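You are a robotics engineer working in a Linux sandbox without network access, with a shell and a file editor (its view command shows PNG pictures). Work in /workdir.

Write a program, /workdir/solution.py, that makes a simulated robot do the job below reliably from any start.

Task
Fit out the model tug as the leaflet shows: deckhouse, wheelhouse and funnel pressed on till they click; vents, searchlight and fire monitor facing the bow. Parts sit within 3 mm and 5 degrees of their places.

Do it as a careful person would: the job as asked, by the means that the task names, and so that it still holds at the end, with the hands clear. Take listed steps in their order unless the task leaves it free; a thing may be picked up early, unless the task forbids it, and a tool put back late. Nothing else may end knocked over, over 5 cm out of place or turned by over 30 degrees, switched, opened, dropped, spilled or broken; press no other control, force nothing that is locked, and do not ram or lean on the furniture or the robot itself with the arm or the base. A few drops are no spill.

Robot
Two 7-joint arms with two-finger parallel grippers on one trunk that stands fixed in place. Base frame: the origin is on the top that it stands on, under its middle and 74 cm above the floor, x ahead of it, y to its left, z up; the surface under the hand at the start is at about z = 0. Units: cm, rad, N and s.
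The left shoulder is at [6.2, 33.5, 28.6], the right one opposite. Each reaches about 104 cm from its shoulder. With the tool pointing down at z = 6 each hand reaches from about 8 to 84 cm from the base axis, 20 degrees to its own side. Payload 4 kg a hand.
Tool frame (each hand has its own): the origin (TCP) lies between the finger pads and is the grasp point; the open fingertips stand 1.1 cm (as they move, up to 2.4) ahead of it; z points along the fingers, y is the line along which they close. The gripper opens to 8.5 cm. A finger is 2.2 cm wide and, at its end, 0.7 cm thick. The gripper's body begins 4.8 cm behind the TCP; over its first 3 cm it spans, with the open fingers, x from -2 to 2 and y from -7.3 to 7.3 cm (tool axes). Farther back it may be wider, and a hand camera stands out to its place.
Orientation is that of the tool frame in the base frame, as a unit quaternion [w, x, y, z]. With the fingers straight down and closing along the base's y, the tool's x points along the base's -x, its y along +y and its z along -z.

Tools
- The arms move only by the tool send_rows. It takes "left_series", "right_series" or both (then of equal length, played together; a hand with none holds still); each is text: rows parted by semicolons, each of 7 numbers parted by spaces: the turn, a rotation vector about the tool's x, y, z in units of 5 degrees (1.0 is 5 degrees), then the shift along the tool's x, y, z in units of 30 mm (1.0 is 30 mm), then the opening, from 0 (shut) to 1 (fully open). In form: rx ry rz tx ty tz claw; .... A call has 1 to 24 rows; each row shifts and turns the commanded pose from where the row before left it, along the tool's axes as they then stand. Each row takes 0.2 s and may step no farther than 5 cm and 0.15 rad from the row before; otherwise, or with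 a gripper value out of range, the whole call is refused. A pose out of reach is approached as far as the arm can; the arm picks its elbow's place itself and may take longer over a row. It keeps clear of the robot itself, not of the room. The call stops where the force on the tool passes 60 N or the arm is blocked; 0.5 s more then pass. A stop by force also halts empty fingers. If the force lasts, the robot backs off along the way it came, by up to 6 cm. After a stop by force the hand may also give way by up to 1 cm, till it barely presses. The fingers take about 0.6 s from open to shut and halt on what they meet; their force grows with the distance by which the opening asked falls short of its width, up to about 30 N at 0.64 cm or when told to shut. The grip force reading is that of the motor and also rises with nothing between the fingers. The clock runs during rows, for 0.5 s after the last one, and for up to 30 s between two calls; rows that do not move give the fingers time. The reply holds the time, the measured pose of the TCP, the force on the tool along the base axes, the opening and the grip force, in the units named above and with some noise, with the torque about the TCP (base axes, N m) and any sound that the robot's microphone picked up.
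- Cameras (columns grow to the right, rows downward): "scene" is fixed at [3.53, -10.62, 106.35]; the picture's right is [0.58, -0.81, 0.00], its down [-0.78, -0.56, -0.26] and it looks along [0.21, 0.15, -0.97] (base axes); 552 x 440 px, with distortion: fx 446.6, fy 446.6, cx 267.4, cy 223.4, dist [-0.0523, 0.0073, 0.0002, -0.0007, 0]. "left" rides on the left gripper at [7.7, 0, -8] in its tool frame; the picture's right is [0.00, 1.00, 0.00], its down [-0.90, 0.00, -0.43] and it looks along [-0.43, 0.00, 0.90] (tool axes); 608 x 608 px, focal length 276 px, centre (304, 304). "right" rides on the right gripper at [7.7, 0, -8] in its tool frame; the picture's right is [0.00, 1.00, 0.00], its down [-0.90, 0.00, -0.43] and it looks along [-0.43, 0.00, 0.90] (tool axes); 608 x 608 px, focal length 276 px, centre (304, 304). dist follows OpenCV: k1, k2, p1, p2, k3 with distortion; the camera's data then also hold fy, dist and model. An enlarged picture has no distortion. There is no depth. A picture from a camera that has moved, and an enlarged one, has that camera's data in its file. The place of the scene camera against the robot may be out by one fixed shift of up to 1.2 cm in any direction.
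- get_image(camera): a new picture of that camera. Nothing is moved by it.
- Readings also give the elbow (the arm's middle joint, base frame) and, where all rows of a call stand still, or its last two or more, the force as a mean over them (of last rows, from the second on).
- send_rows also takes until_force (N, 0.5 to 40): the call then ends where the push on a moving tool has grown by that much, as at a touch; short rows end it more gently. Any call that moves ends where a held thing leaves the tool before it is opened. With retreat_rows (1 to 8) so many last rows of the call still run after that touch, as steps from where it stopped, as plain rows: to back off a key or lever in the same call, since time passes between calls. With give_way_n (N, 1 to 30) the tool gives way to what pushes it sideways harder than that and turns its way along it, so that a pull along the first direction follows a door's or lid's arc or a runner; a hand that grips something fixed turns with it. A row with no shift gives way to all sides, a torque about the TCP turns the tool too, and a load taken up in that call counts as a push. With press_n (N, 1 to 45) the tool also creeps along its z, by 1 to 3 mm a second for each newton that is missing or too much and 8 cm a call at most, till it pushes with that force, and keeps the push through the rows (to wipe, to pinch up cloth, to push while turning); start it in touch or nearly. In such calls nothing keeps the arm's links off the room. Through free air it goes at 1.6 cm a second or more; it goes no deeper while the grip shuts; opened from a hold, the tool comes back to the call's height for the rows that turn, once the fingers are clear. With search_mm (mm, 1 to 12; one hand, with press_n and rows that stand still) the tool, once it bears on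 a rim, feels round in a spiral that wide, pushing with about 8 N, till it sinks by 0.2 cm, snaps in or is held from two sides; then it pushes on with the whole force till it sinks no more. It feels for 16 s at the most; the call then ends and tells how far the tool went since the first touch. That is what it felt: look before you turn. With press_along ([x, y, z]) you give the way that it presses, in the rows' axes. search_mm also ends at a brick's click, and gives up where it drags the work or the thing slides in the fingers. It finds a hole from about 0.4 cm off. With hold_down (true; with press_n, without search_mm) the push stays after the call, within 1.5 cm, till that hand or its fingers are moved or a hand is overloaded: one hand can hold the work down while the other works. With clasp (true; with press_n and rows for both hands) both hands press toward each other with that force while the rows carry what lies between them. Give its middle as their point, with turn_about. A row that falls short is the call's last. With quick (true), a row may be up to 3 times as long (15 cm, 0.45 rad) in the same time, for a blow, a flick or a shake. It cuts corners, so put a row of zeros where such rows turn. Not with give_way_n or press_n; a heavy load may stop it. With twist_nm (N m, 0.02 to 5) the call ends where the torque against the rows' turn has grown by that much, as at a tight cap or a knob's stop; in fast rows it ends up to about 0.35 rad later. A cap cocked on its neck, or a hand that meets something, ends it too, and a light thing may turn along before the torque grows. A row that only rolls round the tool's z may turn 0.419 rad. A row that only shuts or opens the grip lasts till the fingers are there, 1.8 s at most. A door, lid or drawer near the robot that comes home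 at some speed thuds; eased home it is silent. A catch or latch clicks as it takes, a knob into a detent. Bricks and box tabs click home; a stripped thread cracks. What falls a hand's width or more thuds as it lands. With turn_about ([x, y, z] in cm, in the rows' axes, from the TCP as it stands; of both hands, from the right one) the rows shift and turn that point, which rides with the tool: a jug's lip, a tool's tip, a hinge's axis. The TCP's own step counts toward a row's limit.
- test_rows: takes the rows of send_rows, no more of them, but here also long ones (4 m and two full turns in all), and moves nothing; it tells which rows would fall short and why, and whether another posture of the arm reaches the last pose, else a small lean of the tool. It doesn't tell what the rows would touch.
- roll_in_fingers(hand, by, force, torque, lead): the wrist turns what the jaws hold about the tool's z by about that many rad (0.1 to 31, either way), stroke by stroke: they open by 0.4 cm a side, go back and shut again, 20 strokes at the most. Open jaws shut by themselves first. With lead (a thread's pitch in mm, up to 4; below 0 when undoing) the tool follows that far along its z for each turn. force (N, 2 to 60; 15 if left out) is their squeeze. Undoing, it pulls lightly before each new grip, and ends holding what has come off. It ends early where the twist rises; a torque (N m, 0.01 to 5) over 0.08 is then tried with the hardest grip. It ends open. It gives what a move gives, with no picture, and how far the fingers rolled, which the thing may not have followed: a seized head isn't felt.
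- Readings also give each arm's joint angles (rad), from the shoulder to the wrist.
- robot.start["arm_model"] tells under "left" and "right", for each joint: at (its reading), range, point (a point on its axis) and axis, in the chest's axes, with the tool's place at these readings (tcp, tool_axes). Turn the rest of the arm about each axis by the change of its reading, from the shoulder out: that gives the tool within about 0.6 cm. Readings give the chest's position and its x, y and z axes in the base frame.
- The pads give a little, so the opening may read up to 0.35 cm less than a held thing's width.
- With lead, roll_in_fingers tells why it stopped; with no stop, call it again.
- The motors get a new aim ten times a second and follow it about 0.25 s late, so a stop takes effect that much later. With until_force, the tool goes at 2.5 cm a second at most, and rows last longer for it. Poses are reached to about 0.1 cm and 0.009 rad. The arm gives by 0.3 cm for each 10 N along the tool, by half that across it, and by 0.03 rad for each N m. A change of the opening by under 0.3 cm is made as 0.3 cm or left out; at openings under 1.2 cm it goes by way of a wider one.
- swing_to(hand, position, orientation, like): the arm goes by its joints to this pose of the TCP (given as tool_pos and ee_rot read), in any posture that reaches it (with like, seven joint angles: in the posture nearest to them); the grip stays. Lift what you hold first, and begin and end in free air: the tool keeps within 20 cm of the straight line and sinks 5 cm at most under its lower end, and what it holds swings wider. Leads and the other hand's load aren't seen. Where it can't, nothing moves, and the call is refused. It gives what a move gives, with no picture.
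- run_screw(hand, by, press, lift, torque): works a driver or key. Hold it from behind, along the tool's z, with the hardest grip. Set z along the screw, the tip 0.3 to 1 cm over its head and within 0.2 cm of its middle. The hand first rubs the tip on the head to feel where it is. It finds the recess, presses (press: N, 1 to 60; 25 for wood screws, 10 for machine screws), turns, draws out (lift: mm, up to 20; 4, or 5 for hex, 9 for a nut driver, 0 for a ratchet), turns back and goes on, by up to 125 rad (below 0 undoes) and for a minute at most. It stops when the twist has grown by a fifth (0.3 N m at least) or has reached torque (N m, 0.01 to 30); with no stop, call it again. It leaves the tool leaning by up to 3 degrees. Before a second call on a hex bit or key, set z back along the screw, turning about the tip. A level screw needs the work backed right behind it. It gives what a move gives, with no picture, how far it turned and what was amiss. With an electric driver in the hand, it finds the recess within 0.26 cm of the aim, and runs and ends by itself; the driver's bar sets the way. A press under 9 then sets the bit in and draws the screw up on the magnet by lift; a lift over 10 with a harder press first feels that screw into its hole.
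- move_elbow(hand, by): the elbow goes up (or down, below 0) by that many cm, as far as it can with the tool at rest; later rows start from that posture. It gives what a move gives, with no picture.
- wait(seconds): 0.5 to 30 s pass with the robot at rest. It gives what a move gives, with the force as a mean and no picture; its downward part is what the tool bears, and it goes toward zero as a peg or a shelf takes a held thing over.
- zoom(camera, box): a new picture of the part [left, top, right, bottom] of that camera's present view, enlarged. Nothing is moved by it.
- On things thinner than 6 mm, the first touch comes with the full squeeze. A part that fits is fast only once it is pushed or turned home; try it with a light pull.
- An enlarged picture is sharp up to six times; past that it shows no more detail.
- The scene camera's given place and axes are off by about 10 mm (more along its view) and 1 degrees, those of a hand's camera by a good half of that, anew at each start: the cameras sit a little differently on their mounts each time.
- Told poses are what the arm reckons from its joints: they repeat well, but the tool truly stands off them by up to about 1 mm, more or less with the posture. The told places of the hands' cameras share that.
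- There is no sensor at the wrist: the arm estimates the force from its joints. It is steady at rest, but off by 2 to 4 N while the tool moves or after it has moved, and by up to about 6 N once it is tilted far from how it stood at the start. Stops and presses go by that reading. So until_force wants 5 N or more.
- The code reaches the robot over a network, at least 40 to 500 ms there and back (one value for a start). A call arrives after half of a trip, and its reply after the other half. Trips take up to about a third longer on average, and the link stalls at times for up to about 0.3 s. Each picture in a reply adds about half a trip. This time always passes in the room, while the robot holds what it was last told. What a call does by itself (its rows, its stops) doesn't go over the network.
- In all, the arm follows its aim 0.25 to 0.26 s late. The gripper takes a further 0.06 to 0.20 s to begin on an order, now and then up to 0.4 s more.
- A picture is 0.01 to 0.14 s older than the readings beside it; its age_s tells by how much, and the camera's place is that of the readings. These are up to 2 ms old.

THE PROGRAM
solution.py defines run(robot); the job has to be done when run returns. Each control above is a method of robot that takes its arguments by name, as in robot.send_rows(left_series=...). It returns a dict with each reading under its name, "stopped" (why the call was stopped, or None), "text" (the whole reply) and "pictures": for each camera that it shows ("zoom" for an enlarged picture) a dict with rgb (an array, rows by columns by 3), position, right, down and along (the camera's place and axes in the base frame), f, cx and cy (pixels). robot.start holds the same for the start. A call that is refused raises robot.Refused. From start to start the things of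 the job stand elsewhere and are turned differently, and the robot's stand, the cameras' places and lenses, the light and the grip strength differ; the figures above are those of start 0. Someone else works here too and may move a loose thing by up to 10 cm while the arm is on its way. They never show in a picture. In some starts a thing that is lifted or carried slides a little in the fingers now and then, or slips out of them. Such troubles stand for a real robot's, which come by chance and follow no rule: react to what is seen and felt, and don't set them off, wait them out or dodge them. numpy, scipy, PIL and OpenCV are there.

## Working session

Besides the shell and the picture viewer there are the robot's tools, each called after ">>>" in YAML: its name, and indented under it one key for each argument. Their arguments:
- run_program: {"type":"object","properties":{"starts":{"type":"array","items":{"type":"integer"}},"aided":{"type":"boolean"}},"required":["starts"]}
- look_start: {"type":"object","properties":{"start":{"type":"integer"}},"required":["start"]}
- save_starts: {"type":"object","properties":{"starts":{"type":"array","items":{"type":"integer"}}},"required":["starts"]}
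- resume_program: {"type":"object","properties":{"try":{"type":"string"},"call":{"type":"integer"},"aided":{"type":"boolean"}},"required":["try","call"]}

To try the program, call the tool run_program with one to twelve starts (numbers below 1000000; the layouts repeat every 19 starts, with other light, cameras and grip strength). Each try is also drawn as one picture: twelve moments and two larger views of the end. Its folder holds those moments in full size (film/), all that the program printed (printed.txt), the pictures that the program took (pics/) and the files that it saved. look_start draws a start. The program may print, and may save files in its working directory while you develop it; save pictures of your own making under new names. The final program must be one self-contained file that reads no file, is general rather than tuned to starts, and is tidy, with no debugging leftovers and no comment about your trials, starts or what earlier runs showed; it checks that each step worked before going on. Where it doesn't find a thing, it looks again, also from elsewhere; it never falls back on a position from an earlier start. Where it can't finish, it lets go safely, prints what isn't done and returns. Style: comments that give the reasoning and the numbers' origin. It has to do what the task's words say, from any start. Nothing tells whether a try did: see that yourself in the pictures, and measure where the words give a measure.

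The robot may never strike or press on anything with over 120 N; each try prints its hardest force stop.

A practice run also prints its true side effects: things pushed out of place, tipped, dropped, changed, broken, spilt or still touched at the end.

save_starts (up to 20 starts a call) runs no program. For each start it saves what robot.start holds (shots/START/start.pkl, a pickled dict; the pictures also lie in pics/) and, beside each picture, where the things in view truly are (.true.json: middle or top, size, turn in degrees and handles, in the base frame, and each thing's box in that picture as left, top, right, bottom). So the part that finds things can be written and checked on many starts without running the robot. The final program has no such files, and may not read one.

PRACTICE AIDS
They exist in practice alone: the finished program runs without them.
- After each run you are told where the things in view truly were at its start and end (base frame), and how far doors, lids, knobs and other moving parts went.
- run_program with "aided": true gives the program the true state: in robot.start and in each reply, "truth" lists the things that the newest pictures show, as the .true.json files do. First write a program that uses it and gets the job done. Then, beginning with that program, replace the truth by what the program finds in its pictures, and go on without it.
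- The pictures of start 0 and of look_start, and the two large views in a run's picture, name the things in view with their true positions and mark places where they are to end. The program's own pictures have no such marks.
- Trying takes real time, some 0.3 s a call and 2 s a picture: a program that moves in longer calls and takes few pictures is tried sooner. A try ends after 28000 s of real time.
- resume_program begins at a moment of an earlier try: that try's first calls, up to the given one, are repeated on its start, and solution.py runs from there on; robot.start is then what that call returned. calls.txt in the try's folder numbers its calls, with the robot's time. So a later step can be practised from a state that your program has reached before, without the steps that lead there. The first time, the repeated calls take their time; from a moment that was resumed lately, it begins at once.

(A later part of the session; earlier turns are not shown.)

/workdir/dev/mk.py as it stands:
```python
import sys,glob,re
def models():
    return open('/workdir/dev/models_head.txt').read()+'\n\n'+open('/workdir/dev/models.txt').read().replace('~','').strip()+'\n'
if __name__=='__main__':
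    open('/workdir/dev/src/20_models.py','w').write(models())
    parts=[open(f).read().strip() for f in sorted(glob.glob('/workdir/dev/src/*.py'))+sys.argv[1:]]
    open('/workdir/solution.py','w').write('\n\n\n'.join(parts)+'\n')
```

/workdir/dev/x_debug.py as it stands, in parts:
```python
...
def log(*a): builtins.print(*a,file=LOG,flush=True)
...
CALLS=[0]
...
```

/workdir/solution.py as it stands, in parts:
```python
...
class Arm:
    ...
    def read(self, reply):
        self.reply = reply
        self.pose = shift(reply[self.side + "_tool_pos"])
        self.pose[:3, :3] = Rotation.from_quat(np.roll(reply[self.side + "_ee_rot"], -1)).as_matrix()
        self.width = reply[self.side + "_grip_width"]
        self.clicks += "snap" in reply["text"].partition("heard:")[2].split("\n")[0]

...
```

```bash
cd /workdir/dev; cat x_debug.py; echo ------; cat x_fault.py; echo -----; cat lg; ls ../runs
```

```text
# ---- development hooks
import pickle,time,sys,traceback,re,builtins
np.set_printoptions(suppress=True,linewidth=220,precision=2)
LOG=open('log.txt','w'); REC=[]; T0=time.time(); SC=[]; NV=[0]; TRUTH={}; NOW=[0]; CUR=[None]; ELB=[0]
def log(*a): builtins.print(*a,file=LOG,flush=True)
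def print(*a): log('!!',*a); builtins.print(*a)
def six(T): return f"{T[:3,3]} {(turn_between(np.eye(4),T)/DEG).round(1)}"
def wrap(owner,name):
    def deco(f):
        old=getattr(owner,name) if owner else globals()[name]
        new=lambda *a,**k:f(old,*a,**k)
        setattr(owner,name,new) if owner else globals().__setitem__(name,new)
    return deco
def caller(n=3):
    while sys._getframe(n).f_code.co_name.startswith('<'): n+=1
    return sys._getframe(n).f_code.co_name
TN={'hull':'tug hull','deckhouse':'white deckhouse','wheelhouse':'brown wheel','port vent':'vent','starboard vent':'vent'}
def true_of(name,c):
    L=[t for k,v in TRUTH.items() if TN.get(name,name) in k for t in v]
    return min(L,key=lambda t:norm(c-t['centre'])) if L else None
def vs(name,shape,p):
    c=apply(p,shape.centre); t=true_of(name,c); s=f"c={c} t{angle(p[:3,2],Z)/DEG:.0f} y{np.arctan2(p[1,0],p[0,0])/DEG:.0f}"
    return s+(f" TRUE d={(t['centre']-c).round(1)} t{t['tilt']} y{t['yaw']:.0f}" if t else '')
def ev(r): return f"{r[0]:.0f}:{r[1]*100:.0f}/{r[2]*100:.0f}/{r[3]*100:.0f}"
@wrap(Scout,'__init__')
def _(old,s,r): SC.append(s); old(s,r)
@wrap(View,'__init__')
def _(old,v,picture,w):
    old(v,picture,w); v.n=NV[0]; NV[0]+=1; rgb=picture['rgb']; s=255/max(255,np.percentile(rgb[::3,::3],99.95))
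    cv2.imwrite(f'v{v.n:03d}.jpg',cv2.convertScaleAbs(rgb,alpha=float(s))[...,::-1],[cv2.IMWRITE_JPEG_QUALITY,95,cv2.IMWRITE_JPEG_SAMPLING_FACTOR,cv2.IMWRITE_JPEG_SAMPLING_FACTOR_444])
@wrap(Arm,'look')
def _(old,a,*x,**k):
    v=old(a,*x,**k); b=SC[0].bench
    v.rec=dict(kind='view',truth=dict(TRUTH),n=v.n,f=v.f,centre=v.centre,told=v.told,camera=v.camera,w=a.width,side=a.side,by=caller(),pose=a.pose,things={t.name:t.pose for t in b.things()},fitted=[p.name for p in b.fitted()],call=CALLS[0])
    REC.append(v.rec); return v
def note(by,name,views,pose,r):
    for v in views: v.rec['camera']=v.camera
    REC.append(dict(kind='fit',by=by,name=name,views=[v.n for v in views],pose=pose,ev=tuple(r)))
@wrap(Arm,'go')
def _(old,a,poses,*x,**k):
    r=old(a,poses,*x,**k); R=a.reply; c=caller()
    extra=' '.join(l for l in R['text'].split('\n') if not l.startswith(('left_','right_','time_s','chest','truth','head pan')) and 'joints allow' not in l)
    extra=re.sub(r'stopped in row (\d+) \(\w+ hand\): the force on the tool (has )?gr\w+ by',r'stop\1',extra)
    if k.keys()-{'rest'} and (c!='take' or R['stopped']) or extra or c=='grip':
        log(f"   go {c} #{CALLS[0]} t={R['time_s']:.0f} {' '.join(f'{q}={v}' for q,v in k.items() if q not in ('press_along','rest'))} p={a.pose[:3,3]} F={np.round(R[a.side+'_ft_force'])} w={a.width}",extra[:260])
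    return r
@wrap(Arm,'trim')
def _(old,a,p,tol):
    n=CALLS[0]; old(a,p,tol)
    if CALLS[0]-n>2 or a.distance(p)>tol: log(f'   trim {CALLS[0]-n} calls, left {(a.pose-p)[:3,3]} {norm(turn_between(a.pose,p)):.4f}')
@wrap(Arm,'swing')
def _(old,a,p): log('  SWING',a.side,a.reply[a.side+'_joint angles'],a.posture(p)); return old(a,p)
def name_of(shape): return ([t.name for t in [SC[0].bench.hull]+SC[0].bench.parts if t.shape is shape]+[None])[0]
PEND=[]
@wrap(None,'support')
def _(old,shape,views,pose):
    r=old(shape,views,pose); n=name_of(shape); c=caller()
    if c=='best_fit': c='attempt'
    if c in('check_neighbours','see_ship','attempt'):
        n=n or 'board'
        if r.shown>.2 or c=='attempt': PEND.append(f"{n[:4]*(c!='attempt')}{r[1]*100:.0f}"+(f"/{r[2]*100:.0f}" if c=='check_neighbours' else ''))
    elif n and c not in('likeliest','find_upright'):
        log(f'  {c} {n} v{[v.n for v in views]} {ev(r)}',vs(n,shape,pose)); note(c,n,views,pose,r)
        if c=='inspect':
            p=[p for p in SC[0].bench.parts if p.name==n][0]; log('  SEATED',n,apply(pose,shape.centre)-p.centre,(turn_between(p.pose,pose)/DEG).round(1))
    return r
def pend(): s=' '.join(PEND[:9]); PEND.clear(); return s
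@wrap(None,'likeliest')
def _(old,shape,views,poses):
    if PEND: log('  others',pend())
    p,r=old(shape,views,poses); n=name_of(shape)
    if p is None: log('  nothing for',n); return p,r
    log(f'  found {n} v{[v.n for v in views]} {ev(r)} low {apply(p,shape.corners)[:,2].min():.2f}',vs(n,shape,p)); note('find_part',n,views,p,r)
    return p,r
def planned(old,b,arm,p,*x):
    t=time.time(); m=old(b,arm,p,*x)
    log(f"PLAN {old.__name__[5:]} {p.name} {arm.side} {time.time()-t:.0f}s at {time.time()-T0:.0f}s #{CALLS[0]}",m and f"final={m.final} w={m.grip.width:.2f} y={m.grip.tool[:3,1]} tip={apply(m.grip.tool,fingertip(m.grip.width)*Z)} lean {lean(p.pose@m.grip.tool)/DEG:.0f}->{lean(m.target@m.grip.tool)/DEG:.0f} spare {m.spare} take={(p.pose@m.grip.tool)[:3,3]} leave={(m.target@m.grip.tool)[:3,3]}")
    return m
wrap(None,'plan')(planned); wrap(None,'plan_aside')(planned)
@wrap(Transfer,'check_grip')
def _(old,j,view):
    g=j.grip; c=j.part.shape.centre
    try: old(j,view)
    finally:
        log(f'  grip v{view.n}',pend(),apply(inv(j.grip.tool),c)-apply(inv(g.tool),c),(turn_between(inv(g.tool),inv(j.grip.tool))/DEG).round(1),f'w={j.arm.width}',vs(j.part.name,j.part.shape,j.part.pose).split('] ',1)[1]); note('check_grip',j.part.name,[view],j.part.pose,(0,0,0,0))
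@wrap(Transfer,'thread')
def _(old,j,target):
    r=old(j,target); log('  thread',r,(j.arm.pose-target@j.grip.tool)[:3,3]); return r
@wrap(Transfer,'carry_out')
def _(old,j):
    CUR[0]=j
    try: old(j)
    finally: CUR[0]=None
@wrap(Scout,'see_ship')
def _(old,j,views,spot):
    b=j.bench.hull.pose; r=old(j,views,spot); a=j.bench.hull.pose
    log('  ship',r,pend(),(apply(a@inv(b),spot)-spot)[:2],(turn_between(b,a)/DEG).round(2)[2]); note('see_ship','hull',views,a,(0,0,0,0)); return r
CALLS=[0]
class Proxy:
    def __init__(s,r): s._r=r
    def __getattr__(s,n):
        v=getattr(s._r,n)
        if n in('start','Refused'): return v
        def f(**k):
            CALLS[0]+=1; r=v(**k); new={}
            if 'right_elbow' in r: ELB[0]=min(ELB[0],r['right_elbow'][1])
            if n=='send_rows' and 'right_series' in k and r['right_elbow'][1]<-47: log('   WIDE',CALLS[0],r['right_elbow'],r['right_tool_pos'],r['right_joint angles'])
            if n=='move_elbow': log('   elbow',k['hand'],r[k['hand']+'_elbow'],r['stopped'] or '')
            for t in [t for t in r.get('truth') or [] if 'tilt' in t and 'yaw' in t]: new.setdefault(t['name'],[]).append(t)
            for name,L in new.items():
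                j=CUR[0]; mine=j and j.arm.opening==0 and TN.get(j.part.name,j.part.name) in name
                for t in L:
                    O=TRUTH.get(name,[])
                    if len(O)>=len(L) and not mine:
                        o=min(O,key=lambda o:norm(np.subtract(o['centre'],t['centre'])))
                        if norm(np.subtract(o['centre'],t['centre']))>.25 or abs(o['tilt']-t['tilt'])>2 or abs(wrapped((o['yaw']-t['yaw'])*DEG))>2.5*DEG:
                            log(f"  ** MOVED #{CALLS[0]} {name} {o['centre']} y{o['yaw']:.0f} t{o['tilt']} -> {t['centre']} y{t['yaw']:.0f} t{t['tilt']}")
                if 'vent' in name and len(L)==1 and len(TRUTH.get(name,[]))==2: L=L+[max(TRUTH[name],key=lambda o:norm(np.subtract(o['centre'],L[0]['centre'])))]
                TRUTH[name]=L
            return r
        return f
def verdict(robot):
    for cam in('scene','left','right'): robot.get_image(camera=cam)
    h=true_of('hull',np.zeros(3)); H=shift((*h['centre'][:2],0))@turn(Z*h['yaw']*DEG); out=[]
    for p in SC[0].bench.parts:
        c=apply(H@p.seats[0],p.shape.centre); t=true_of(p.name,c); n=len(p.seats)
        d=(t['centre']-c)@H[:3,:3]; y=wrapped(n*(t['yaw']-h['yaw'])*DEG)/DEG/n*(n<3)
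        log('FINAL',p.name,d,round(y),t['tilt'])
        if norm(d)>.3 or abs(y)>2.5 or t['tilt']>2: out.append(f"{p.name} {d.round(1)} y{y:.0f} t{t['tilt']}")
    print('off:',out)
@wrap(None,'run')
def _(old,robot):
    P=Proxy(robot)
    try:
        old(P)
        if TRUTH: verdict(P)
    except Exception: log(traceback.format_exc()); print(traceback.format_exc()[-500:])
    pickle.dump(REC,open('rec.pkl','wb')); print(f"{time.time()-T0:.0f}s real, cpu {time.process_time():.0f}, {__import__('resource').getrusage(0).ru_maxrss//1024} MB, elbow {ELB[0]:.0f}")
------
DONE=set(); KIND=[0]
def once(kind,key):
    if kind not in(2,KIND[0]) or key in DONE: return False
    DONE.add(key); print('FAULT',key); return True
@wrap(Scout,'unfold')
def _(old,s):
    KIND[0]=int(round(s.arms[0].pose[0,3]*100))%2; old(s)
def displace(b,d,a): b.move_ship(shift(d)@about(b.hull.centre,turn(Z*a*DEG))@b.hull.pose)
@wrap(Transfer,'fit_on')
def _(old,j,seat):
    if j.part.name=='winch' and once(0,'hull1'): displace(j.bench,(5,-6,0),12)
    if j.part.name=='roof' and once(2,'hull3'): displace(j.bench,(-1,1.2,0),-3)
    if j.part.name=='deckhouse' and once(1,'hull0'): displace(j.bench,(-3,2,0),5)
    if j.part.name=='port vent' and once(1,'along'): displace(j.bench,j.bench.hull.pose[:3,0]*1.2,0)
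    return old(j,seat)
@wrap(None,'inspect')
def _(old,s,p):
    if p.name=='mast' and once(0,'hull2'): displace(s.bench,(-4,7,0),-15)
    return old(s,p)
@wrap(None,'next_move')
def _(old,s,p):
    b=s.bench
    if p.name=='lifeboat' and once(1,'board'):
        M=shift((6,-4,0))@about(b.boards['left'].centre,turn(Z*.2))
        for t in [b.boards['left']]+[q for q in b.loose() if q.side=='left']: t.pose=M@t.pose
    return old(s,p)
@wrap(Transfer,'press_till_click')
def _(old,j,c):
    if once(2,'press'+j.part.name): return
    return old(j,c)
-----
#!/bin/bash
grep -v "elbow" /workdir/runs/$1/log.txt | sed 's/  */ /g; s/\[ /[/g; s/ \]/]/g; s/stopped in row/row/; s/(left hand)//; s/(right hand)//; s/: the force on the tool changed.*/touch/; s/; the commanded pose.*//; s/-0\. /0 /g; s/-0\.\]/0]/g; s/\b0\. /0 /g' | cut -c1-${2:-175}
002_start0
003_start7
005_start11
005_start15
006_start0
006_start5
007_start0
008_start190
008_start191
008_start192
008_start193
008_start194
008_start195
008_start196
008_start197
008_start198
008_start199
008_start200
008_start201
009_start202
009_start203
009_start204
009_start205
009_start206
009_start207
009_start208
010_start13
010_start9
011_start13
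011_start9
012_start9
014_start190
014_start194
014_start197
015_start194
016_start210
016_start211
016_start212
016_start213
016_start214
016_start215
016_start216
016_start219
016_start221
016_start223
016_start225
016_start226
017_start211
017_start212
017_start213
017_start214
017_start215
017_start216
017_start219
018_start227
018_start232
018_start236
018_start237
018_start239
018_start241
018_start243
019_start227
020_start228
020_start233
020_start246
020_start255
020_start256
020_start260
021_start266
021_start267
021_start268
021_start269
021_start270
021_start271
021_start272
022_start273
022_start274
022_start275
022_start276
022_start277
022_start278
022_start279
```

```bash
cd /workdir/dev; python3 - <<'E'
s=open('x_debug.py').read()
s=s.replace("""            if n=='move_elbow':""","""            for h in('left','right'):
                q=r.get(h+'_joint angles')
                if n in('send_rows','swing_to') and (h+'_series' in k or k.get('hand')==h) and q is not None and (abs(q[4])>1.6 or q[5]<0.05): WR[0]+=1; log('   WRIST',h,CALLS[0],r[h+'_tool_pos'],q)
            if n=='move_elbow':""")
s=s.replace("ELB=[0]\n","ELB=[0]; WR=[0]\n",1).replace("elbow {ELB[0]:.0f}\")","elbow {ELB[0]:.0f}, wrist {WR[0]}\")")
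open('x_debug.py','w').write(s)
E
python3 mk.py x_debug.py; python3 -m py_compile ../solution.py && echo ok; rm -rf ../runs/*/pics; du -sh ../runs
```

```text
ok
1.5G	../runs
```

>>> run_program:
  starts: [280,281,282,283,284,293]
  aided: true

```text
start 280: the program ran to its end; ended at 1362 s after 1031 calls; force stops 0; side effects: none; picture: runs/023_start280/film.png
truly, at the start (base frame, cm): tug hull on its plinth middle [24.0, 5.2, 3.8], turned -137.0 degrees; wheelhouse roof middle [43.9, -29.9, 1.8], turned 100.0 degrees; brass searchlight middle [46.5, -18.8, 1.2], turned -64.0 degrees; red fire monitor middle [28.9, -35.0, 2.2], turned -155.0 degrees; yellow mast middle [23.9, -22.1, 5.9], turned -168.0 degrees; cowl vent middle [25.1, 27.1, 2.5], turned -149.0 degrees; cowl vent middle [43.1, 43.4, 1.7], turned 172.0 degrees; green anchor windlass middle [44.4, -35.9, 1.6], turned 136.0 degrees; blue towing winch middle [26.3, 35.1, 2.3], turned -137.0 degrees; orange lifeboat middle [34.4, 22.2, 2.0], turned 87.0 degrees; flagstaff middle [28.6, 26.1, 3.6], turned -90.0 degrees; white deckhouse middle [43.4, 31.8, 2.5], turned 4.0 degrees; brown wheelhouse middle [41.6, -19.8, 2.4], turned -90.0 degrees; yellow funnel middle [33.5, 28.1, 3.2], turned 102.0 degrees; wheelhouse board middle [34.8, -25.0, 0.8], turned -90.0 degrees; tug leaflet middle [62.1, 10.9, 13.3], turned -88.0 degrees
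truly, at the end (base frame, cm): tug hull on its plinth middle [24.0, 5.2, 3.8], turned -137.0 degrees; wheelhouse roof middle [20.7, 2.2, 11.9], turned -136.0 degrees; brass searchlight middle [19.7, 2.8, 13.2], turned -137.0 degrees; red fire monitor middle [21.0, 0.8, 13.3], turned -137.0 degrees; yellow mast middle [23.0, 4.3, 13.6], turned -137.0 degrees; cowl vent middle [26.2, 9.2, 10.2], turned -137.0 degrees; cowl vent middle [28.1, 7.2, 10.2], turned -136.0 degrees; green anchor windlass middle [16.5, -1.8, 7.2], turned -137.0 degrees; blue towing winch middle [29.7, 10.5, 7.6], turned -137.0 degrees; orange lifeboat middle [32.2, 12.9, 7.3], turned 43.0 degrees; flagstaff middle [34.5, 15.1, 8.9], turned -136.0 degrees; white deckhouse middle [23.6, 4.9, 7.8], turned -137.0 degrees; brown wheelhouse middle [20.8, 2.2, 10.1], turned -137.0 degrees; yellow funnel middle [25.1, 6.3, 10.9], turned -12.0 degrees; deckhouse board middle [34.8, 32.0, 0.8], turned -90.0 degrees; wheelhouse board middle [34.8, -25.0, 0.8], turned -90.0 degrees
The port vent has slid in the fingers.
The wheelhouse has slid in the fingers.
The tug is fitted out.
off: []
2070s real, cpu 170, 293 MB, elbow -42, wrist 0

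start 281: the program ran to its end; ended at 1230 s after 1090 calls; force stops 0; side effects: none; picture: runs/023_start281/film.png
truly, at the start (base frame, cm): tug hull on its plinth middle [30.1, 4.2, 3.8], turned 157.0 degrees; wheelhouse roof middle [38.2, -25.1, 1.8], turned -122.0 degrees; brass searchlight middle [41.6, -15.4, 2.1], turned -55.0 degrees; red fire monitor middle [31.4, -31.2, 1.3], turned -44.0 degrees; yellow mast middle [45.9, -30.9, 5.0], turned 180.0 degrees; cowl vent middle [31.8, 34.1, 2.5], turned -123.0 degrees; cowl vent middle [44.6, 27.9, 2.5], turned -124.0 degrees; green anchor windlass middle [31.3, -24.8, 1.9], turned 77.0 degrees; blue towing winch middle [27.3, 46.2, 2.3], turned 7.0 degrees; orange lifeboat middle [32.8, 24.8, 0.9], turned 70.0 degrees; flagstaff middle [28.4, 30.7, 3.6], turned -89.0 degrees; white deckhouse middle [41.6, 36.7, 2.5], turned -89.0 degrees; brown wheelhouse middle [40.7, -10.1, 2.4], turned 84.0 degrees; yellow funnel middle [26.0, 36.3, 3.2], turned -122.0 degrees; tug leaflet middle [61.9, -1.3, 13.3], turned -86.0 degrees; wheelhouse board middle [34.8, -20.0, 0.8], turned -90.0 degrees
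truly, at the end (base frame, cm): tug hull on its plinth middle [30.1, 4.2, 3.8], turned 157.0 degrees; wheelhouse roof middle [26.0, 5.9, 11.9], turned 156.0 degrees; brass searchlight middle [26.2, 7.2, 13.2], turned 157.0 degrees; red fire monitor middle [24.8, 5.2, 13.3], turned 157.0 degrees; yellow mast middle [28.9, 4.7, 13.6], turned 156.0 degrees; cowl vent middle [34.7, 3.8, 10.2], turned 157.0 degrees; cowl vent middle [33.6, 1.2, 10.2], turned 157.0 degrees; green anchor windlass middle [20.7, 8.2, 7.2], turned 157.0 degrees; blue towing winch middle [37.3, 1.2, 7.6], turned -23.0 degrees; orange lifeboat middle [40.4, -0.2, 7.3], turned 157.0 degrees; flagstaff middle [43.5, -1.5, 8.9], turned 157.0 degrees; white deckhouse middle [29.7, 4.4, 7.8], turned 157.0 degrees; brown wheelhouse middle [26.1, 5.9, 10.1], turned 157.0 degrees; yellow funnel middle [31.5, 3.6, 10.9], turned -148.0 degrees; deckhouse board middle [34.6, 36.7, 0.8], turned -89.0 degrees; wheelhouse board middle [34.8, -20.0, 0.8], turned -90.0 degrees
The tug is fitted out.
off: []
1908s real, cpu 161, 287 MB, elbow -38, wrist 0

start 282: the program ran to its end; ended at 1334 s after 1056 calls; force stops 0; side effects: none; picture: runs/023_start282/film.png
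truly, at the start (base frame, cm): tug hull on its plinth middle [25.6, -0.1, 3.8], turned 54.0 degrees; wheelhouse roof middle [44.9, -32.6, 1.8], turned 115.0 degrees; brass searchlight middle [45.5, -19.1, 1.2], turned 14.0 degrees; red fire monitor middle [41.4, -19.1, 1.3], turned 26.0 degrees; yellow mast middle [24.8, -28.2, 5.9], turned 120.0 degrees; cowl vent middle [34.2, 18.0, 2.5], turned 91.0 degrees; cowl vent middle [37.1, 20.2, 2.5], turned -38.0 degrees; green anchor windlass middle [30.1, -27.9, 1.9], turned -37.0 degrees; blue towing winch middle [26.5, 30.7, 2.3], turned -90.0 degrees; orange lifeboat middle [28.6, 27.0, 2.0], turned -90.0 degrees; flagstaff middle [28.6, 21.1, 3.6], turned -90.0 degrees; white deckhouse middle [46.1, 26.2, 2.5], turned -153.0 degrees; brown wheelhouse middle [37.4, -24.5, 2.4], turned -172.0 degrees; yellow funnel middle [37.0, 34.8, 3.2], turned -50.0 degrees; tug leaflet middle [61.8, -6.8, 13.3], turned -93.0 degrees; wheelhouse board middle [34.8, -30.0, 0.8], turned -90.0 degrees
truly, at the end (base frame, cm): tug hull on its plinth middle [25.6, -0.1, 3.8], turned 54.0 degrees; wheelhouse roof middle [28.3, 3.5, 11.9], turned 55.0 degrees; brass searchlight middle [29.5, 3.2, 13.2], turned 54.0 degrees; red fire monitor middle [27.8, 4.9, 13.3], turned 54.0 degrees; yellow mast middle [26.4, 1.0, 13.6], turned -126.0 degrees; cowl vent middle [21.9, -2.8, 10.2], turned 53.0 degrees; cowl vent middle [24.2, -4.5, 10.2], turned 54.0 degrees; green anchor windlass middle [31.6, 8.2, 7.2], turned 53.0 degrees; blue towing winch middle [21.0, -6.4, 7.6], turned -126.0 degrees; orange lifeboat middle [19.0, -9.1, 7.3], turned -126.0 degrees; flagstaff middle [17.1, -11.8, 8.9], turned 54.0 degrees; white deckhouse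 middle [25.9, 0.3, 7.8], turned 54.0 degrees; brown wheelhouse middle [28.2, 3.4, 10.1], turned 54.0 degrees; yellow funnel middle [24.7, -1.3, 10.9], turned -109.0 degrees; blue t-shirt middle [35.9, 55.1, 3.9], its own corners (two of the hem, then the upper outer ends) [[27.8, 55.6, 0.6], [35.4, 57.4, 0.5], [37.5, 45.3, 0.5], [29.8, 62.4, 0.7]], the middle of its top edge [45.1, 49.9, 0.6], 17% lying open; wheelhouse board middle [34.8, -30.0, 0.8], turned -90.0 degrees
The deckhouse has slid in the fingers.
The winch has slid in the fingers.
The lifeboat needs setting right.
The fire monitor has slid in the fingers.
The tug is fitted out.
off: ['searchlight [ 0.3 -0.  -0. ] y0 t0']
2040s real, cpu 171, 290 MB, elbow -39, wrist 0

start 283: the program ran to its end; ended at 1497 s after 1001 calls; force stops 0; side effects: none; picture: runs/023_start283/film.png
truly, at the start (base frame, cm): tug hull on its plinth middle [21.9, -0.9, 3.8], turned -9.0 degrees; wheelhouse roof middle [38.0, -29.8, 1.8], turned 171.0 degrees; brass searchlight middle [21.7, -26.9, 2.1], turned -158.0 degrees; red fire monitor middle [20.3, -31.1, 2.2], turned -54.0 degrees; yellow mast middle [28.8, -26.4, 5.9], turned 127.0 degrees; cowl vent middle [37.4, 20.8, 2.5], turned 150.0 degrees; cowl vent middle [19.5, 24.5, 2.5], turned 97.0 degrees; green anchor windlass middle [34.2, -40.5, 1.7], turned -124.0 degrees; blue towing winch middle [26.9, 25.9, 2.3], turned -87.0 degrees; orange lifeboat middle [20.1, 29.9, 2.0], turned -7.0 degrees; flagstaff middle [22.8, 19.9, 3.6], turned -99.0 degrees; white deckhouse middle [40.0, 28.9, 2.5], turned 163.0 degrees; brown wheelhouse middle [36.3, -21.2, 2.4], turned 99.0 degrees; yellow funnel middle [28.9, 18.5, 3.2], turned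 47.0 degrees; deckhouse board middle [29.8, 24.8, 0.8], turned -99.0 degrees; tug leaflet middle [57.7, -8.4, 13.3], turned -91.0 degrees
truly, at the end (base frame, cm): tug hull on its plinth middle [21.9, -0.9, 3.8], turned -9.0 degrees; wheelhouse roof middle [26.3, -1.6, 11.9], turned -9.0 degrees; brass searchlight middle [26.5, -2.9, 13.2], turned -8.0 degrees; red fire monitor middle [27.3, -0.6, 13.3], turned -9.0 degrees; yellow mast middle [23.2, -1.1, 13.6], turned 171.0 degrees; cowl vent middle [17.8, 1.1, 10.2], turned -8.0 degrees; cowl vent middle [17.3, -1.6, 10.2], turned -9.0 degrees; green anchor windlass middle [31.9, -2.6, 7.2], turned 171.0 degrees; blue towing winch middle [14.2, 0.3, 7.6], turned -9.0 degrees; orange lifeboat middle [10.8, 0.9, 7.3], turned -9.0 degrees; flagstaff middle [7.6, 1.4, 8.9], turned -9.0 degrees; white deckhouse middle [22.3, -1.0, 7.8], turned -9.0 degrees; brown wheelhouse middle [26.2, -1.6, 10.1], turned -9.0 degrees; yellow funnel middle [20.4, -0.7, 10.9], turned 56.0 degrees; blue t-shirt middle [30.9, 55.1, 3.9], its own corners (two of the hem, then the upper outer ends) [[22.8, 55.6, 0.6], [30.4, 57.4, 0.5], [32.5, 45.3, 0.5], [24.8, 62.4, 0.7]], the middle of its top edge [40.1, 49.8, 0.6], 17% lying open; wheelhouse board middle [28.7, -30.5, 0.8], turned -82.0 degrees
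The lifeboat has slid in the fingers.
The tug is fitted out.
off: []
2148s real, cpu 154, 292 MB, elbow -40, wrist 0

start 284: the program ran to its end; ended at 1907 s after 1526 calls; force stops 0; side effects: none; picture: runs/023_start284/film.png
truly, at the start (base frame, cm): tug hull on its plinth middle [21.9, 3.2, 3.8], turned 25.0 degrees; wheelhouse roof middle [40.2, -30.1, 1.8], turned 50.0 degrees; brass searchlight middle [35.6, -15.6, 2.1], turned 45.0 degrees; red fire monitor middle [34.2, -25.5, 2.2], turned 75.0 degrees; yellow mast middle [22.1, -41.9, 0.5], turned 26.0 degrees; cowl vent middle [30.2, 28.3, 2.5], turned -143.0 degrees; cowl vent middle [27.2, 20.4, 0.6], turned 38.0 degrees; green anchor windlass middle [30.1, -24.4, 1.9], turned -22.0 degrees; blue towing winch middle [17.7, 38.3, 2.0], turned -138.0 degrees; orange lifeboat middle [17.2, 26.5, 0.9], turned -177.0 degrees; flagstaff middle [23.6, 26.1, 3.6], turned -90.0 degrees; white deckhouse middle [41.9, 32.9, 2.4], turned 38.0 degrees; brown wheelhouse middle [18.0, -15.8, 2.2], turned -77.0 degrees; yellow funnel middle [42.7, 17.8, 1.3], turned -157.0 degrees; tug leaflet middle [55.3, -3.1, 13.3], turned -89.0 degrees; deckhouse board middle [29.8, 32.0, 0.8], turned -90.0 degrees
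truly, at the end (base frame, cm): tug hull on its plinth middle [21.9, 3.2, 3.8], turned 25.0 degrees; wheelhouse roof middle [26.0, 5.1, 11.9], turned 27.0 degrees; brass searchlight middle [26.9, 4.2, 13.2], turned 25.0 degrees; red fire monitor middle [26.2, 6.6, 13.3], turned 27.0 degrees; yellow mast middle [23.2, 3.8, 13.6], turned 25.0 degrees; cowl vent middle [18.6, 0.1, 10.2], turned 25.0 degrees; cowl vent middle [17.4, 2.6, 10.2], turned 25.0 degrees; green anchor windlass middle [31.1, 7.6, 7.2], turned 25.0 degrees; blue towing winch middle [14.9, -0.1, 7.6], turned 25.0 degrees; orange lifeboat middle [11.8, -1.6, 7.3], turned 26.0 degrees; flagstaff middle [8.8, -3.0, 8.9], turned 24.0 degrees; white deckhouse middle [22.4, 3.4, 7.8], turned 25.0 degrees; brown wheelhouse middle [25.9, 5.1, 10.1], turned 25.0 degrees; yellow funnel middle [20.6, 2.5, 10.9], turned 47.0 degrees; deckhouse board middle [29.8, 32.0, 0.8], turned -90.0 degrees; wheelhouse board middle [29.8, -25.0, 0.8], turned -90.0 degrees
The deckhouse has slid in the fingers.
Setback: the lifeboat does not lie as it did.
Setback: the lifeboat does not lie as it did.
Setback: the lifeboat does not lie as it did.
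Setback: the fingers did not get hold of the lifeboat.
The lifeboat has slid in the fingers.
The flagstaff has slid in the fingers.
The port vent has slid in the fingers.
Setback: the fingers did not get hold of the funnel.
Setback: the fingers did not get hold of the funnel.
Setback: the fingers did not get hold of the funnel.
Setback: the fingers did not get hold of the funnel.
The tug is fitted out.
off: ['searchlight [ 0.3 -0.  -0. ] y0 t0']
2738s real, cpu 218, 292 MB, elbow -47, wrist 0

start 293: the program ran to its end; ended at 1928 s after 1748 calls; force stops 1, the hardest at 60 N; side effects: none; picture: runs/023_start293/film.png
truly, at the start (base frame, cm): tug hull on its plinth middle [29.0, 2.1, 3.8], turned -179.0 degrees; wheelhouse roof middle [46.4, -27.6, 1.7], turned 52.0 degrees; brass searchlight middle [38.9, -32.3, 2.1], turned 12.0 degrees; red fire monitor middle [21.6, -20.2, 0.4], turned -87.0 degrees; yellow mast middle [34.3, -21.2, 5.9], turned -75.0 degrees; cowl vent middle [37.1, 36.1, 2.5], turned -23.0 degrees; cowl vent middle [42.5, 20.3, 0.6], turned 15.0 degrees; green anchor windlass middle [34.5, -33.2, 1.9], turned 27.0 degrees; blue towing winch middle [22.9, 26.1, 2.0], turned 94.0 degrees; orange lifeboat middle [24.3, 40.5, 2.0], turned 109.0 degrees; flagstaff middle [28.6, 26.1, 3.6], turned -90.0 degrees; white deckhouse middle [46.0, 30.4, 2.5], turned 17.0 degrees; brown wheelhouse middle [42.4, -17.1, 2.4], turned 51.0 degrees; yellow funnel middle [25.0, 33.0, 3.2], turned -130.0 degrees; tug leaflet middle [59.9, -0.4, 13.3], turned -86.0 degrees; deckhouse board middle [34.8, 32.0, 0.8], turned -90.0 degrees
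truly, at the end (base frame, cm): tug hull on its plinth middle [29.0, 2.1, 3.8], turned -179.0 degrees; wheelhouse roof middle [24.6, 2.0, 11.9], turned -179.0 degrees; brass searchlight middle [39.0, -32.3, 2.1], turned 12.0 degrees; red fire monitor middle [43.7, -26.2, 1.3], turned -164.0 degrees; yellow mast middle [34.3, -21.2, 5.9], turned -75.0 degrees; cowl vent middle [33.4, 3.5, 10.2], turned -179.0 degrees; cowl vent middle [33.4, 0.7, 10.2], turned -178.0 degrees; green anchor windlass middle [18.8, 2.0, 7.2], turned -179.0 degrees; blue towing winch middle [36.9, 2.2, 7.6], turned 1.0 degrees; orange lifeboat middle [40.2, 2.3, 7.3], turned -178.0 degrees; flagstaff middle [43.4, 2.6, 8.9], turned -146.0 degrees; white deckhouse middle [28.5, 2.1, 7.8], turned -179.0 degrees; brown wheelhouse middle [24.6, 2.0, 10.1], turned -179.0 degrees; yellow funnel middle [30.5, 2.1, 10.9], turned -137.0 degrees; deckhouse board middle [34.8, 32.0, 0.8], turned -90.0 degrees; wheelhouse board middle [34.8, -25.0, 0.8], turned -90.0 degrees
The deckhouse has slid in the fingers.
The winch has slid in the fingers.
The flagstaff has slid in the fingers.
Setback: the flagstaff slipped out of the fingers.
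The flagstaff has slid in the fingers.
The flagstaff has slid in the fingers.
The port vent has slid in the fingers.
The port vent needs setting right.
The funnel has slid in the fingers.
The roof has slid in the fingers.
Setback: the fire monitor slipped out of the fingers.
Setback: the fingers did not get hold of the fire monitor.
Setback: the fingers did not get hold of the fire monitor.
The fire monitor has slid in the fingers.
Setback: the fire monitor does not lie as it did.
The fire monitor has slid in the fingers.
The fire monitor has slid in the fingers.
The fire monitor has slid in the fingers.
Setback: the fire monitor does not lie as it did.
Setback: the fingers did not get hold of the fire monitor.
Stopped: too many tries.
Not done: the fire monitor is not in its place; the searchlight is not in its place; the mast is not in its place.
off: ['flagstaff [ 0.2 -0.2 -0. ] y33 t0', 'fire monitor [-19.4  27.4 -12. ] y15 t93', 'searchlight [-14.   35.8 -11.1] y-169 t0', 'mast [-6.2 23.4 -7.7] y-76 t0']
2969s real, cpu 246, 293 MB, elbow -54, wrist 0
```

```bash
cd /workdir/dev; rm -rf ../runs/*/pics; ./lg 023_start293 200 > /tmp/l.txt; grep -n "PLAN" /tmp/l.txt | cut -c1-200
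```

```text
22:PLAN deckhouse left 2s at 380s #139 final=True w=4.80 y=[0 -1. 0.] tip=[0 0 0.8] lean 7->0 spare 1.5 take=[46.16 30.43 3.7] leave=[28.49 2.01 9.12]
42:PLAN windlass right 3s at 476s #201 final=True w=1.96 y=[1. 0 0.] tip=[0 0 0.4] lean 0->0 spare 1.5 take=[34.55 -33.19 3.69] leave=[18.83 1.98 8.99]
60:PLAN winch left 4s at 606s #264 final=False w=1.80 y=[-1. 0 0] tip=[0 1.46 1.83] lean 16->40 spare 1.5 take=[22.03 26.09 4.13] leave=[34.05 16.97 3.67]
71:PLAN winch left 4s at 656s #301 final=True w=3.58 y=[0 -1. 0.] tip=[0 0 0.4] lean 0->0 spare 1.5 take=[33.73 17.18 2.68] leave=[36.86 2.23 8.88]
89:PLAN lifeboat left 3s at 736s #354 final=True w=5.00 y=[0 1. 0.] tip=[0.94 0 1.6] lean 32->32 spare 1.5 take=[24.36 40.33 4.27] leave=[40.39 2.29 9.57]
108:PLAN flagstaff left 3s at 832s #413 final=True w=1.08 y=[0 -1. 0] tip=[-0.04 0 0.85] lean 8->8 spare 1.5 take=[28.59 25.14 4.13] leave=[42.53 2.3 9.43]
120:PLAN aside flagstaff left 4s at 891s #462 final=False w=1.08 y=[-1. 0.05 0.] tip=[-0.02 -0.39 0.49] lean 8->8 spare 1.5 take=[41.22 10.26 2.64] leave=[33.19 15.43 2.65]
121:PLAN flagstaff left 4s at 891s #462 final=False w=1.08 y=[-1. 0.05 0.] tip=[-0.02 -0.39 0.49] lean 8->8 spare 1.5 take=[41.22 10.26 2.64] leave=[33.19 15.43 2.65]
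132:PLAN flagstaff left 2s at 976s #507 final=False w=1.08 y=[1. -0.05 0] tip=[0.02 0.34 0.19] lean 56->40 spare 1.5 take=[33.55 17.45 2.39] leave=[35.24 16.4 2.67]
143:PLAN flagstaff left 6s at 1067s #556 final=True w=1.08 y=[0 1. 0.] tip=[-0.04 0 0.85] lean 8->8 spare 1.5 take=[33.63 17.24 3.23] leave=[42.53 2.3 9.43]
162:PLAN port vent left 3s at 1168s #613 final=False w=1.40 y=[0.98 -0.18 0] tip=[0.15 0.22 1.62] lean 40->49 spare 1.5 take=[42.89 18.84 2.69] leave=[33.99 23.58 4.09]
173:PLAN port vent left 1s at 1230s #656 final=True w=1.31 y=[1. 0 0.] tip=[0.06 0 1.4] lean 0->0 spare 1.5 take=[32.17 24.01 4.7] leave=[33.36 0.75 12.4]
193:PLAN port vent left 2s at 1315s #708 final=True w=1.31 y=[1. 0 0.] tip=[0.06 0 1.4] lean 0->0 spare 1.5 take=[33.4 0.72 12.4] leave=[33.42 0.77 12.41]
202:PLAN starboard vent left 2s at 1375s #748 final=True w=1.31 y=[1. 0 0.] tip=[0.06 0 1.4] lean 0->0 spare 1.5 take=[37.04 36.06 4.7] leave=[33.38 3.56 12.41]
220:PLAN funnel left 2s at 1469s #798 final=True w=2.72 y=[0 1. 0.] tip=[0.39 0 2.05] lean 16->16 spare 1.5 take=[25.22 33. 5.22] leave=[30.79 2.13 12.93]
240:PLAN wheelhouse right 1s at 1573s #861 final=True w=3.88 y=[0 -1. 0.] tip=[0 0 0.7] lean 0->0 spare 1.5 take=[42.45 -17.1 3.85] leave=[24.65 2.05 11.56]
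259:PLAN roof right 2s at 1678s #917 final=True w=4.45 y=[0 -1. 0.] tip=[0 0 0.35] lean 15->0 spare 1.5 take=[46.79 -27.62 3.16] leave=[24.67 2.04 13.53]
279:PLAN aside fire monitor right 4s at 1789s #981 final=False w=1.10 y=[-0.97 -0.23 0.] tip=[0 0.01 0.55] lean 8->8 spare 1.5 take=[22.71 -19.61 2.99] leave=[44.24 -25.15 3.87]
280:PLAN fire monitor right 4s at 1789s #981 final=False w=1.10 y=[-0.97 -0.23 0.] tip=[0 0.01 0.55] lean 8->8 spare 1.5 take=[22.71 -19.61 2.99] leave=[44.24 -25.15 3.87]
303:PLAN aside fire monitor right 18s at 1995s #1119 final=False w=1.10 y=[0.88 -0.46 0.06] tip=[-0.17 -0.19 1.9] lean 20->20 spare 0.5 take=[48.42 -4.75 2.96] leave=[45.41 -23.75 3.84]
304:PLAN fire monitor right 18s at 1995s #1119 final=False w=1.10 y=[0.88 -0.46 0.06] tip=[-0.17 -0.19 1.9] lean 20->20 spare 0.5 take=[48.42 -4.75 2.96] leave=[45.41 -23.75 3.84]
317:PLAN aside fire monitor right 20s at 2053s #1154 final=False w=2.30 y=[0.31 -0.19 0.93] tip=[-0.97 0.39 1.43] lean 0->0 spare 1.5 take=[48.64 -4.32 2.66] leave=[45.53 -23.55 3.54]
318:PLAN fire monitor right 21s at 2053s #1154 final=False w=2.30 y=[0.31 -0.19 0.93] tip=[-0.97 0.39 1.43] lean 0->0 spare 1.5 take=[48.64 -4.32 2.66] leave=[45.53 -23.55 3.54]
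342:PLAN aside fire monitor right 6s at 2104s #1193 final=False w=2.10 y=[0 0 1.] tip=[-0.82 0.34 1.05] lean 2->2 spare 1.5 take=[49.2 -3.92 2.75] leave=[45.3 -23.39 3.63]
343:PLAN fire monitor right 7s at 2104s #1193 final=False w=2.10 y=[0 0 1.] tip=[-0.82 0.34 1.05] lean 2->2 spare 1.5 take=[49.2 -3.92 2.75] leave=[45.3 -23.39 3.63]
372:PLAN fire monitor right 2s at 2170s #1239 final=False w=1.15 y=[0.97 -0.23 0.] tip=[-0.07 -0.43 0.38] lean 48->45 spare 1.5 take=[44.4 -24.76 3.56] leave=[45.03 -21.93 3.48]
404:PLAN aside fire monitor right 3s at 2250s #1290 final=False w=1.09 y=[-0.98 0.2 0] tip=[0.08 0.37 0.01] lean 0->0 spare 1.5 take=[44.19 -23.81 3.53] leave=[44.81 -22.88 3.51]
405:PLAN fire monitor right 3s at 2250s #1290 final=False w=1.09 y=[-0.98 0.2 0] tip=[0.08 0.37 0.01] lean 0->0 spare 1.5 take=[44.19 -23.81 3.53] leave=[44.81 -22.88 3.51]
428:PLAN fire monitor right 2s at 2301s #1327 final=False w=1.15 y=[0.98 -0.21 0.] tip=[-0.07 -0.44 0.39] lean 48->45 spare 1.5 take=[44.39 -24.96 3.55] leave=[45. -21.91 3.48]
462:PLAN fire monitor right 2s at 2389s #1382 final=True w=1.10 y=[0 1. 0.] tip=[0.75 0 0.34] lean 50->8 spare 0.5 take=[44.26 -26.53 3.69] leave=[23.23 0.79 14.73]
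475:PLAN fire monitor right 2s at 2418s #1407 final=False w=1.15 y=[-0.98 0.2 0] tip=[-0.06 -0.44 0.38] lean 48->45 spare 1.5 take=[44.37 -26.84 3.55] leave=[44.98 -21.89 3.47]
512:PLAN aside fire monitor right 4s at 2487s #1451 final=False w=1.10 y=[-0.97 0.24 0] tip=[0.09 0.36 0.32] lean 0->0 spare 1.5 take=[44.8 -24.46 3.53] leave=[44.77 -23.22 3.51]
513:PLAN fire monitor right 5s at 2487s #1451 final=False w=1.10 y=[-0.97 0.24 0] tip=[0.09 0.36 0.32] lean 0->0 spare 1.5 take=[44.8 -24.46 3.53] leave=[44.77 -23.22 3.51]
535:PLAN fire monitor right 3s at 2537s #1486 final=False w=1.15 y=[0.98 -0.21 0.] tip=[-0.07 -0.44 0.38] lean 48->45 spare 1.5 take=[44.25 -25.09 3.55] leave=[45. -21.91 3.48]
566:PLAN fire monitor right 2s at 2627s #1537 final=False w=0.42 y=[0 -1. 0] tip=[1.87 0.01 1.29] lean 40->7 spare 1.5 take=[45.21 -25.58 5.08] leave=[45.6 -23.99 4.54]
579:PLAN fire monitor right 3s at 2661s #1563 final=False w=1.09 y=[0.98 -0.2 0.] tip=[-0.06 -0.29 0.27] lean 40->53 spare 1.5 take=[43.74 -26.65 3.64] leave=[45.02 -21.83 3.32]
612:PLAN fire monitor right 2s at 2741s #1612 final=False w=1.10 y=[0.97 -0.23 0.] tip=[-0.07 -0.29 0.28] lean 40->52 spare 1.5 take=[44.64 -26.15 3.66] leave=[45.09 -21.86 3.34]
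648:PLAN fire monitor right 3s at 2843s #1673 final=False w=1.10 y=[0.97 -0.22 0.] tip=[-0.07 -0.29 0.28] lean 40->53 spare 1.5 take=[43.89 -26.63 3.65] leave=[45.07 -21.85 3.33]
678:PLAN fire monitor right 4s at 2931s #1722 final=False w=0.50 y=[-0.18 -0.98 0] tip=[1.31 -0.02 1.59] lean 40->50 spare 1.5 take=[44.62 -27.84 4.56] leave=[44.36 -21.47 4.]
```

```bash
cd /workdir/dev; sed -n '108,161p' /tmp/l.txt | cut -c1-185
```

```text
PLAN flagstaff left 3s at 832s #413 final=True w=1.08 y=[0 -1. 0] tip=[-0.04 0 0.85] lean 8->8 spare 1.5 take=[28.59 25.14 4.13] leave=[42.53 2.3 9.43]
 take flagstaff v[65] 6:90/84/100 c=[28.56 26.13 3.64] t0 y-90 TRUE d=[0 0 0] t0 y-90
 trim 3 calls, left [-0.04 -0.03 0.] 0.0033
 go grip #424 t=523 p=[28.53 25.13 4.12] F=[-1. -1. 0] w=1.08 
!! The flagstaff has slid in the fingers.
 grip v66 65 77 77 65 62 59 46 46 64 [-0.04 0.03 -0.02] [-0.1 1.7 -0.4] w=1.08 t2 y-89 TRUE d=[0.1 -0.1 -0.1] t1 y-90
 go follow #429 t=530 p=[39.07 11.61 14.22] F=[1. -2. 1.] w=0.0 heard: thud row 8 : the held thing left the tool
!! Setback: the flagstaff slipped out of the fingers.
 ** MOVED #430 flagstaff [42.5, 8.0, 0.8] y30 t97 -> [42.0, 7.7, 0.5] y31 t95
 found flagstaff v[67, 68] 5:63/94/81 low 0.06 c=[41.99 7.68 0.44] t95 y31 TRUE d=[0 0 0] t96 y31
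 others hull64/87 boar81/86 port57/92
 found flagstaff v[69, 71] 6:77/93/80 low 0.02 c=[41.99 7.68 0.43] t95 y31 TRUE d=[0 0 0] t96 y31
PLAN aside flagstaff left 4s at 891s #462 final=False w=1.08 y=[-1. 0.05 0.] tip=[-0.02 -0.39 0.49] lean 8->8 spare 1.5 take=[41.22 10.26 2.64] leave=[33.19 15.43 2.65]
PLAN flagstaff left 4s at 891s #462 final=False w=1.08 y=[-1. 0.05 0.] tip=[-0.02 -0.39 0.49] lean 8->8 spare 1.5 take=[41.22 10.26 2.64] leave=[33.19 15.43 2.65]
 take flagstaff v[73] 9:84/93/100 c=[41.97 7.69 0.41] t95 y31 TRUE d=[0 0 0] t96 y31
 go grip #471 t=564 p=[41.25 10.26 2.65] F=[0 0 -1.] w=1.13 
 grip v74 77 71 [0.05 0.02 0.01] [0 0 0] w=1.13 t95 y31 TRUE d=[0.1 0 0] t95 y30
!! The flagstaff has slid in the fingers.
 grip v75 61 78 78 62 81 78 64 79 77 [-0.12 -0.09 0.42] [13.1 -4.4 3.6] w=1.08 t100 y174 TRUE d=[0 0 0.] t104 y174
 go lay #485 t=588 until_force=5 p=[32.75 15.22 2.75] F=[2. -1. -2.] w=1.08 row 5 touch
 ** MOVED #486 flagstaff [34.1, 17.9, 0.6] y176 t99 -> [34.2, 17.9, 0.4] y179 t96
 go grip #486 t=589 p=[32.73 15.27 2.8] F=[2. -4. 1.] w=2.71 
 others hull60/84 boar84/86 port62/93 star64/74 funn69/81
 found flagstaff v[76, 78] 10:82/97/100 low 0.07 c=[34.25 17.95 0.5] t96 y179 TRUE d=[0 -0.1 -0.1] t96 y179
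PLAN flagstaff left 2s at 976s #507 final=False w=1.08 y=[1. -0.05 0] tip=[0.02 0.34 0.19] lean 56->40 spare 1.5 take=[33.55 17.45 2.39] leave=[35.24 16.4 2.67]
 take flagstaff v[80] 10:88/97/100 c=[34.24 17.95 0.43] t96 y179 TRUE d=[0 0 0] t96 y179
 trim 4 calls, left [0.01 0.04 0.03] 0.0042
 go grip #521 t=624 p=[33.56 17.48 2.42] F=[-1. 1. 1.] w=1.13 
 grip v81 67 72 [-0.01 0.03 -0.02] [0 0 0.] w=1.13 t96 y179 TRUE d=[0 -0.1 0.1] t93 y-180
 grip v82 69 77 [-0.01 0.01 0.01] [0 0 0] w=1.13 t0 y-120 TRUE d=[0.1 0 -0.1] t3 y-118
 go lay #535 t=644 until_force=5 p=[35.29 16.37 2.57] F=[1. 0 -1.] w=1.13 row 12 touch
 ** MOVED #536 flagstaff [34.1, 17.9, 3.1] y-118 t3 -> [34.1, 18.1, 2.7] y-116 t0
 go grip #536 t=645 p=[35.29 16.37 2.56] F=[1. 0 -2.] w=2.71 
 others hull59/82 boar83/87 port64/93 star67/75 funn70/77
 found flagstaff v[83, 85] 6:82/97/100 low 0.11 c=[34.07 18.1 2.86] t0 y-116 TRUE d=[0 0 -0.2] t0 y-116
PLAN flagstaff left 6s at 1067s #556 final=True w=1.08 y=[0 1. 0.] tip=[-0.04 0 0.85] lean 8->8 spare 1.5 take=[33.63 17.24 3.23] leave=[42.53 2.3 9.43]
 take flagstaff v[87] 5:74/91/100 c=[34.02 18.07 2.74] t0 y-116 TRUE d=[0.1 0 0] t0 y-116
 go grip #567 t=676 p=[33.66 17.19 3.2] F=[0 0 -3.] w=1.08 
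 grip v88 78 77 [-0.05 0.01 -0.01] [0 0 0] w=1.08 t0 y-116 TRUE d=[0.1 0.1 0.] t1 y-116
!! The flagstaff has slid in the fingers.
 grip v89 56 50 55 58 54 53 57 43 49 [-0.05 0.18 0.28] [-2.7 -1.2 18.] w=1.08 t1 y163 TRUE d=[0.2 0.5 0.] t5 y-164
 ship True 74 95 0 46 20 75 94 0 43 [-0.03 -0.04] -0.0
 grip v90 61 60 60 40 60 51 31 47 52 [0.04 -0.06 0.01] [0 0 0] w=1.08 t0 y-179 TRUE d=[0 0.4 0] t5 y-146
 ship True 60 0 0 41 64 59 0 0 31 [-0.05 0.01] 0.0
 trim 4 calls, left [0.05 -0.05 0.01] 0.0060
 go thread #581 t=698 until_force=6 p=[42.49 2.22 9.65] F=[0 1. -2.] w=1.08 row 11 touch
 go press_down #582 t=700 press_n=10 p=[42.5 2.17 9.61] F=[-4. 3. 10.] w=1.08 
 thread True [0.01 0.07 -0.06]
 go grip #583 t=702 p=[42.5 2.17 9.62] F=[0 0 -2.] w=1.68 
 ship True 70 60 0 81 78 49 73 62 0 [0.05 0.] -0.0
 inspect flagstaff v[91, 92] 2:47/75/100 c=[43.5 2.23 9.03] t0 y178 TRUE d=[-0.1 0.4 -0.1] t0 y-146
 SEATED flagstaff [0.03 -0.06 0.09] [0 -0.2 -2.3]
 others boar83/84 star70/75
 found port vent v[93, 95] 6:83/92/100 low 0.12 c=[42.47 20.31 0.74] t89 y15 TRUE d=[0 0 -0.1] t89 y15
```

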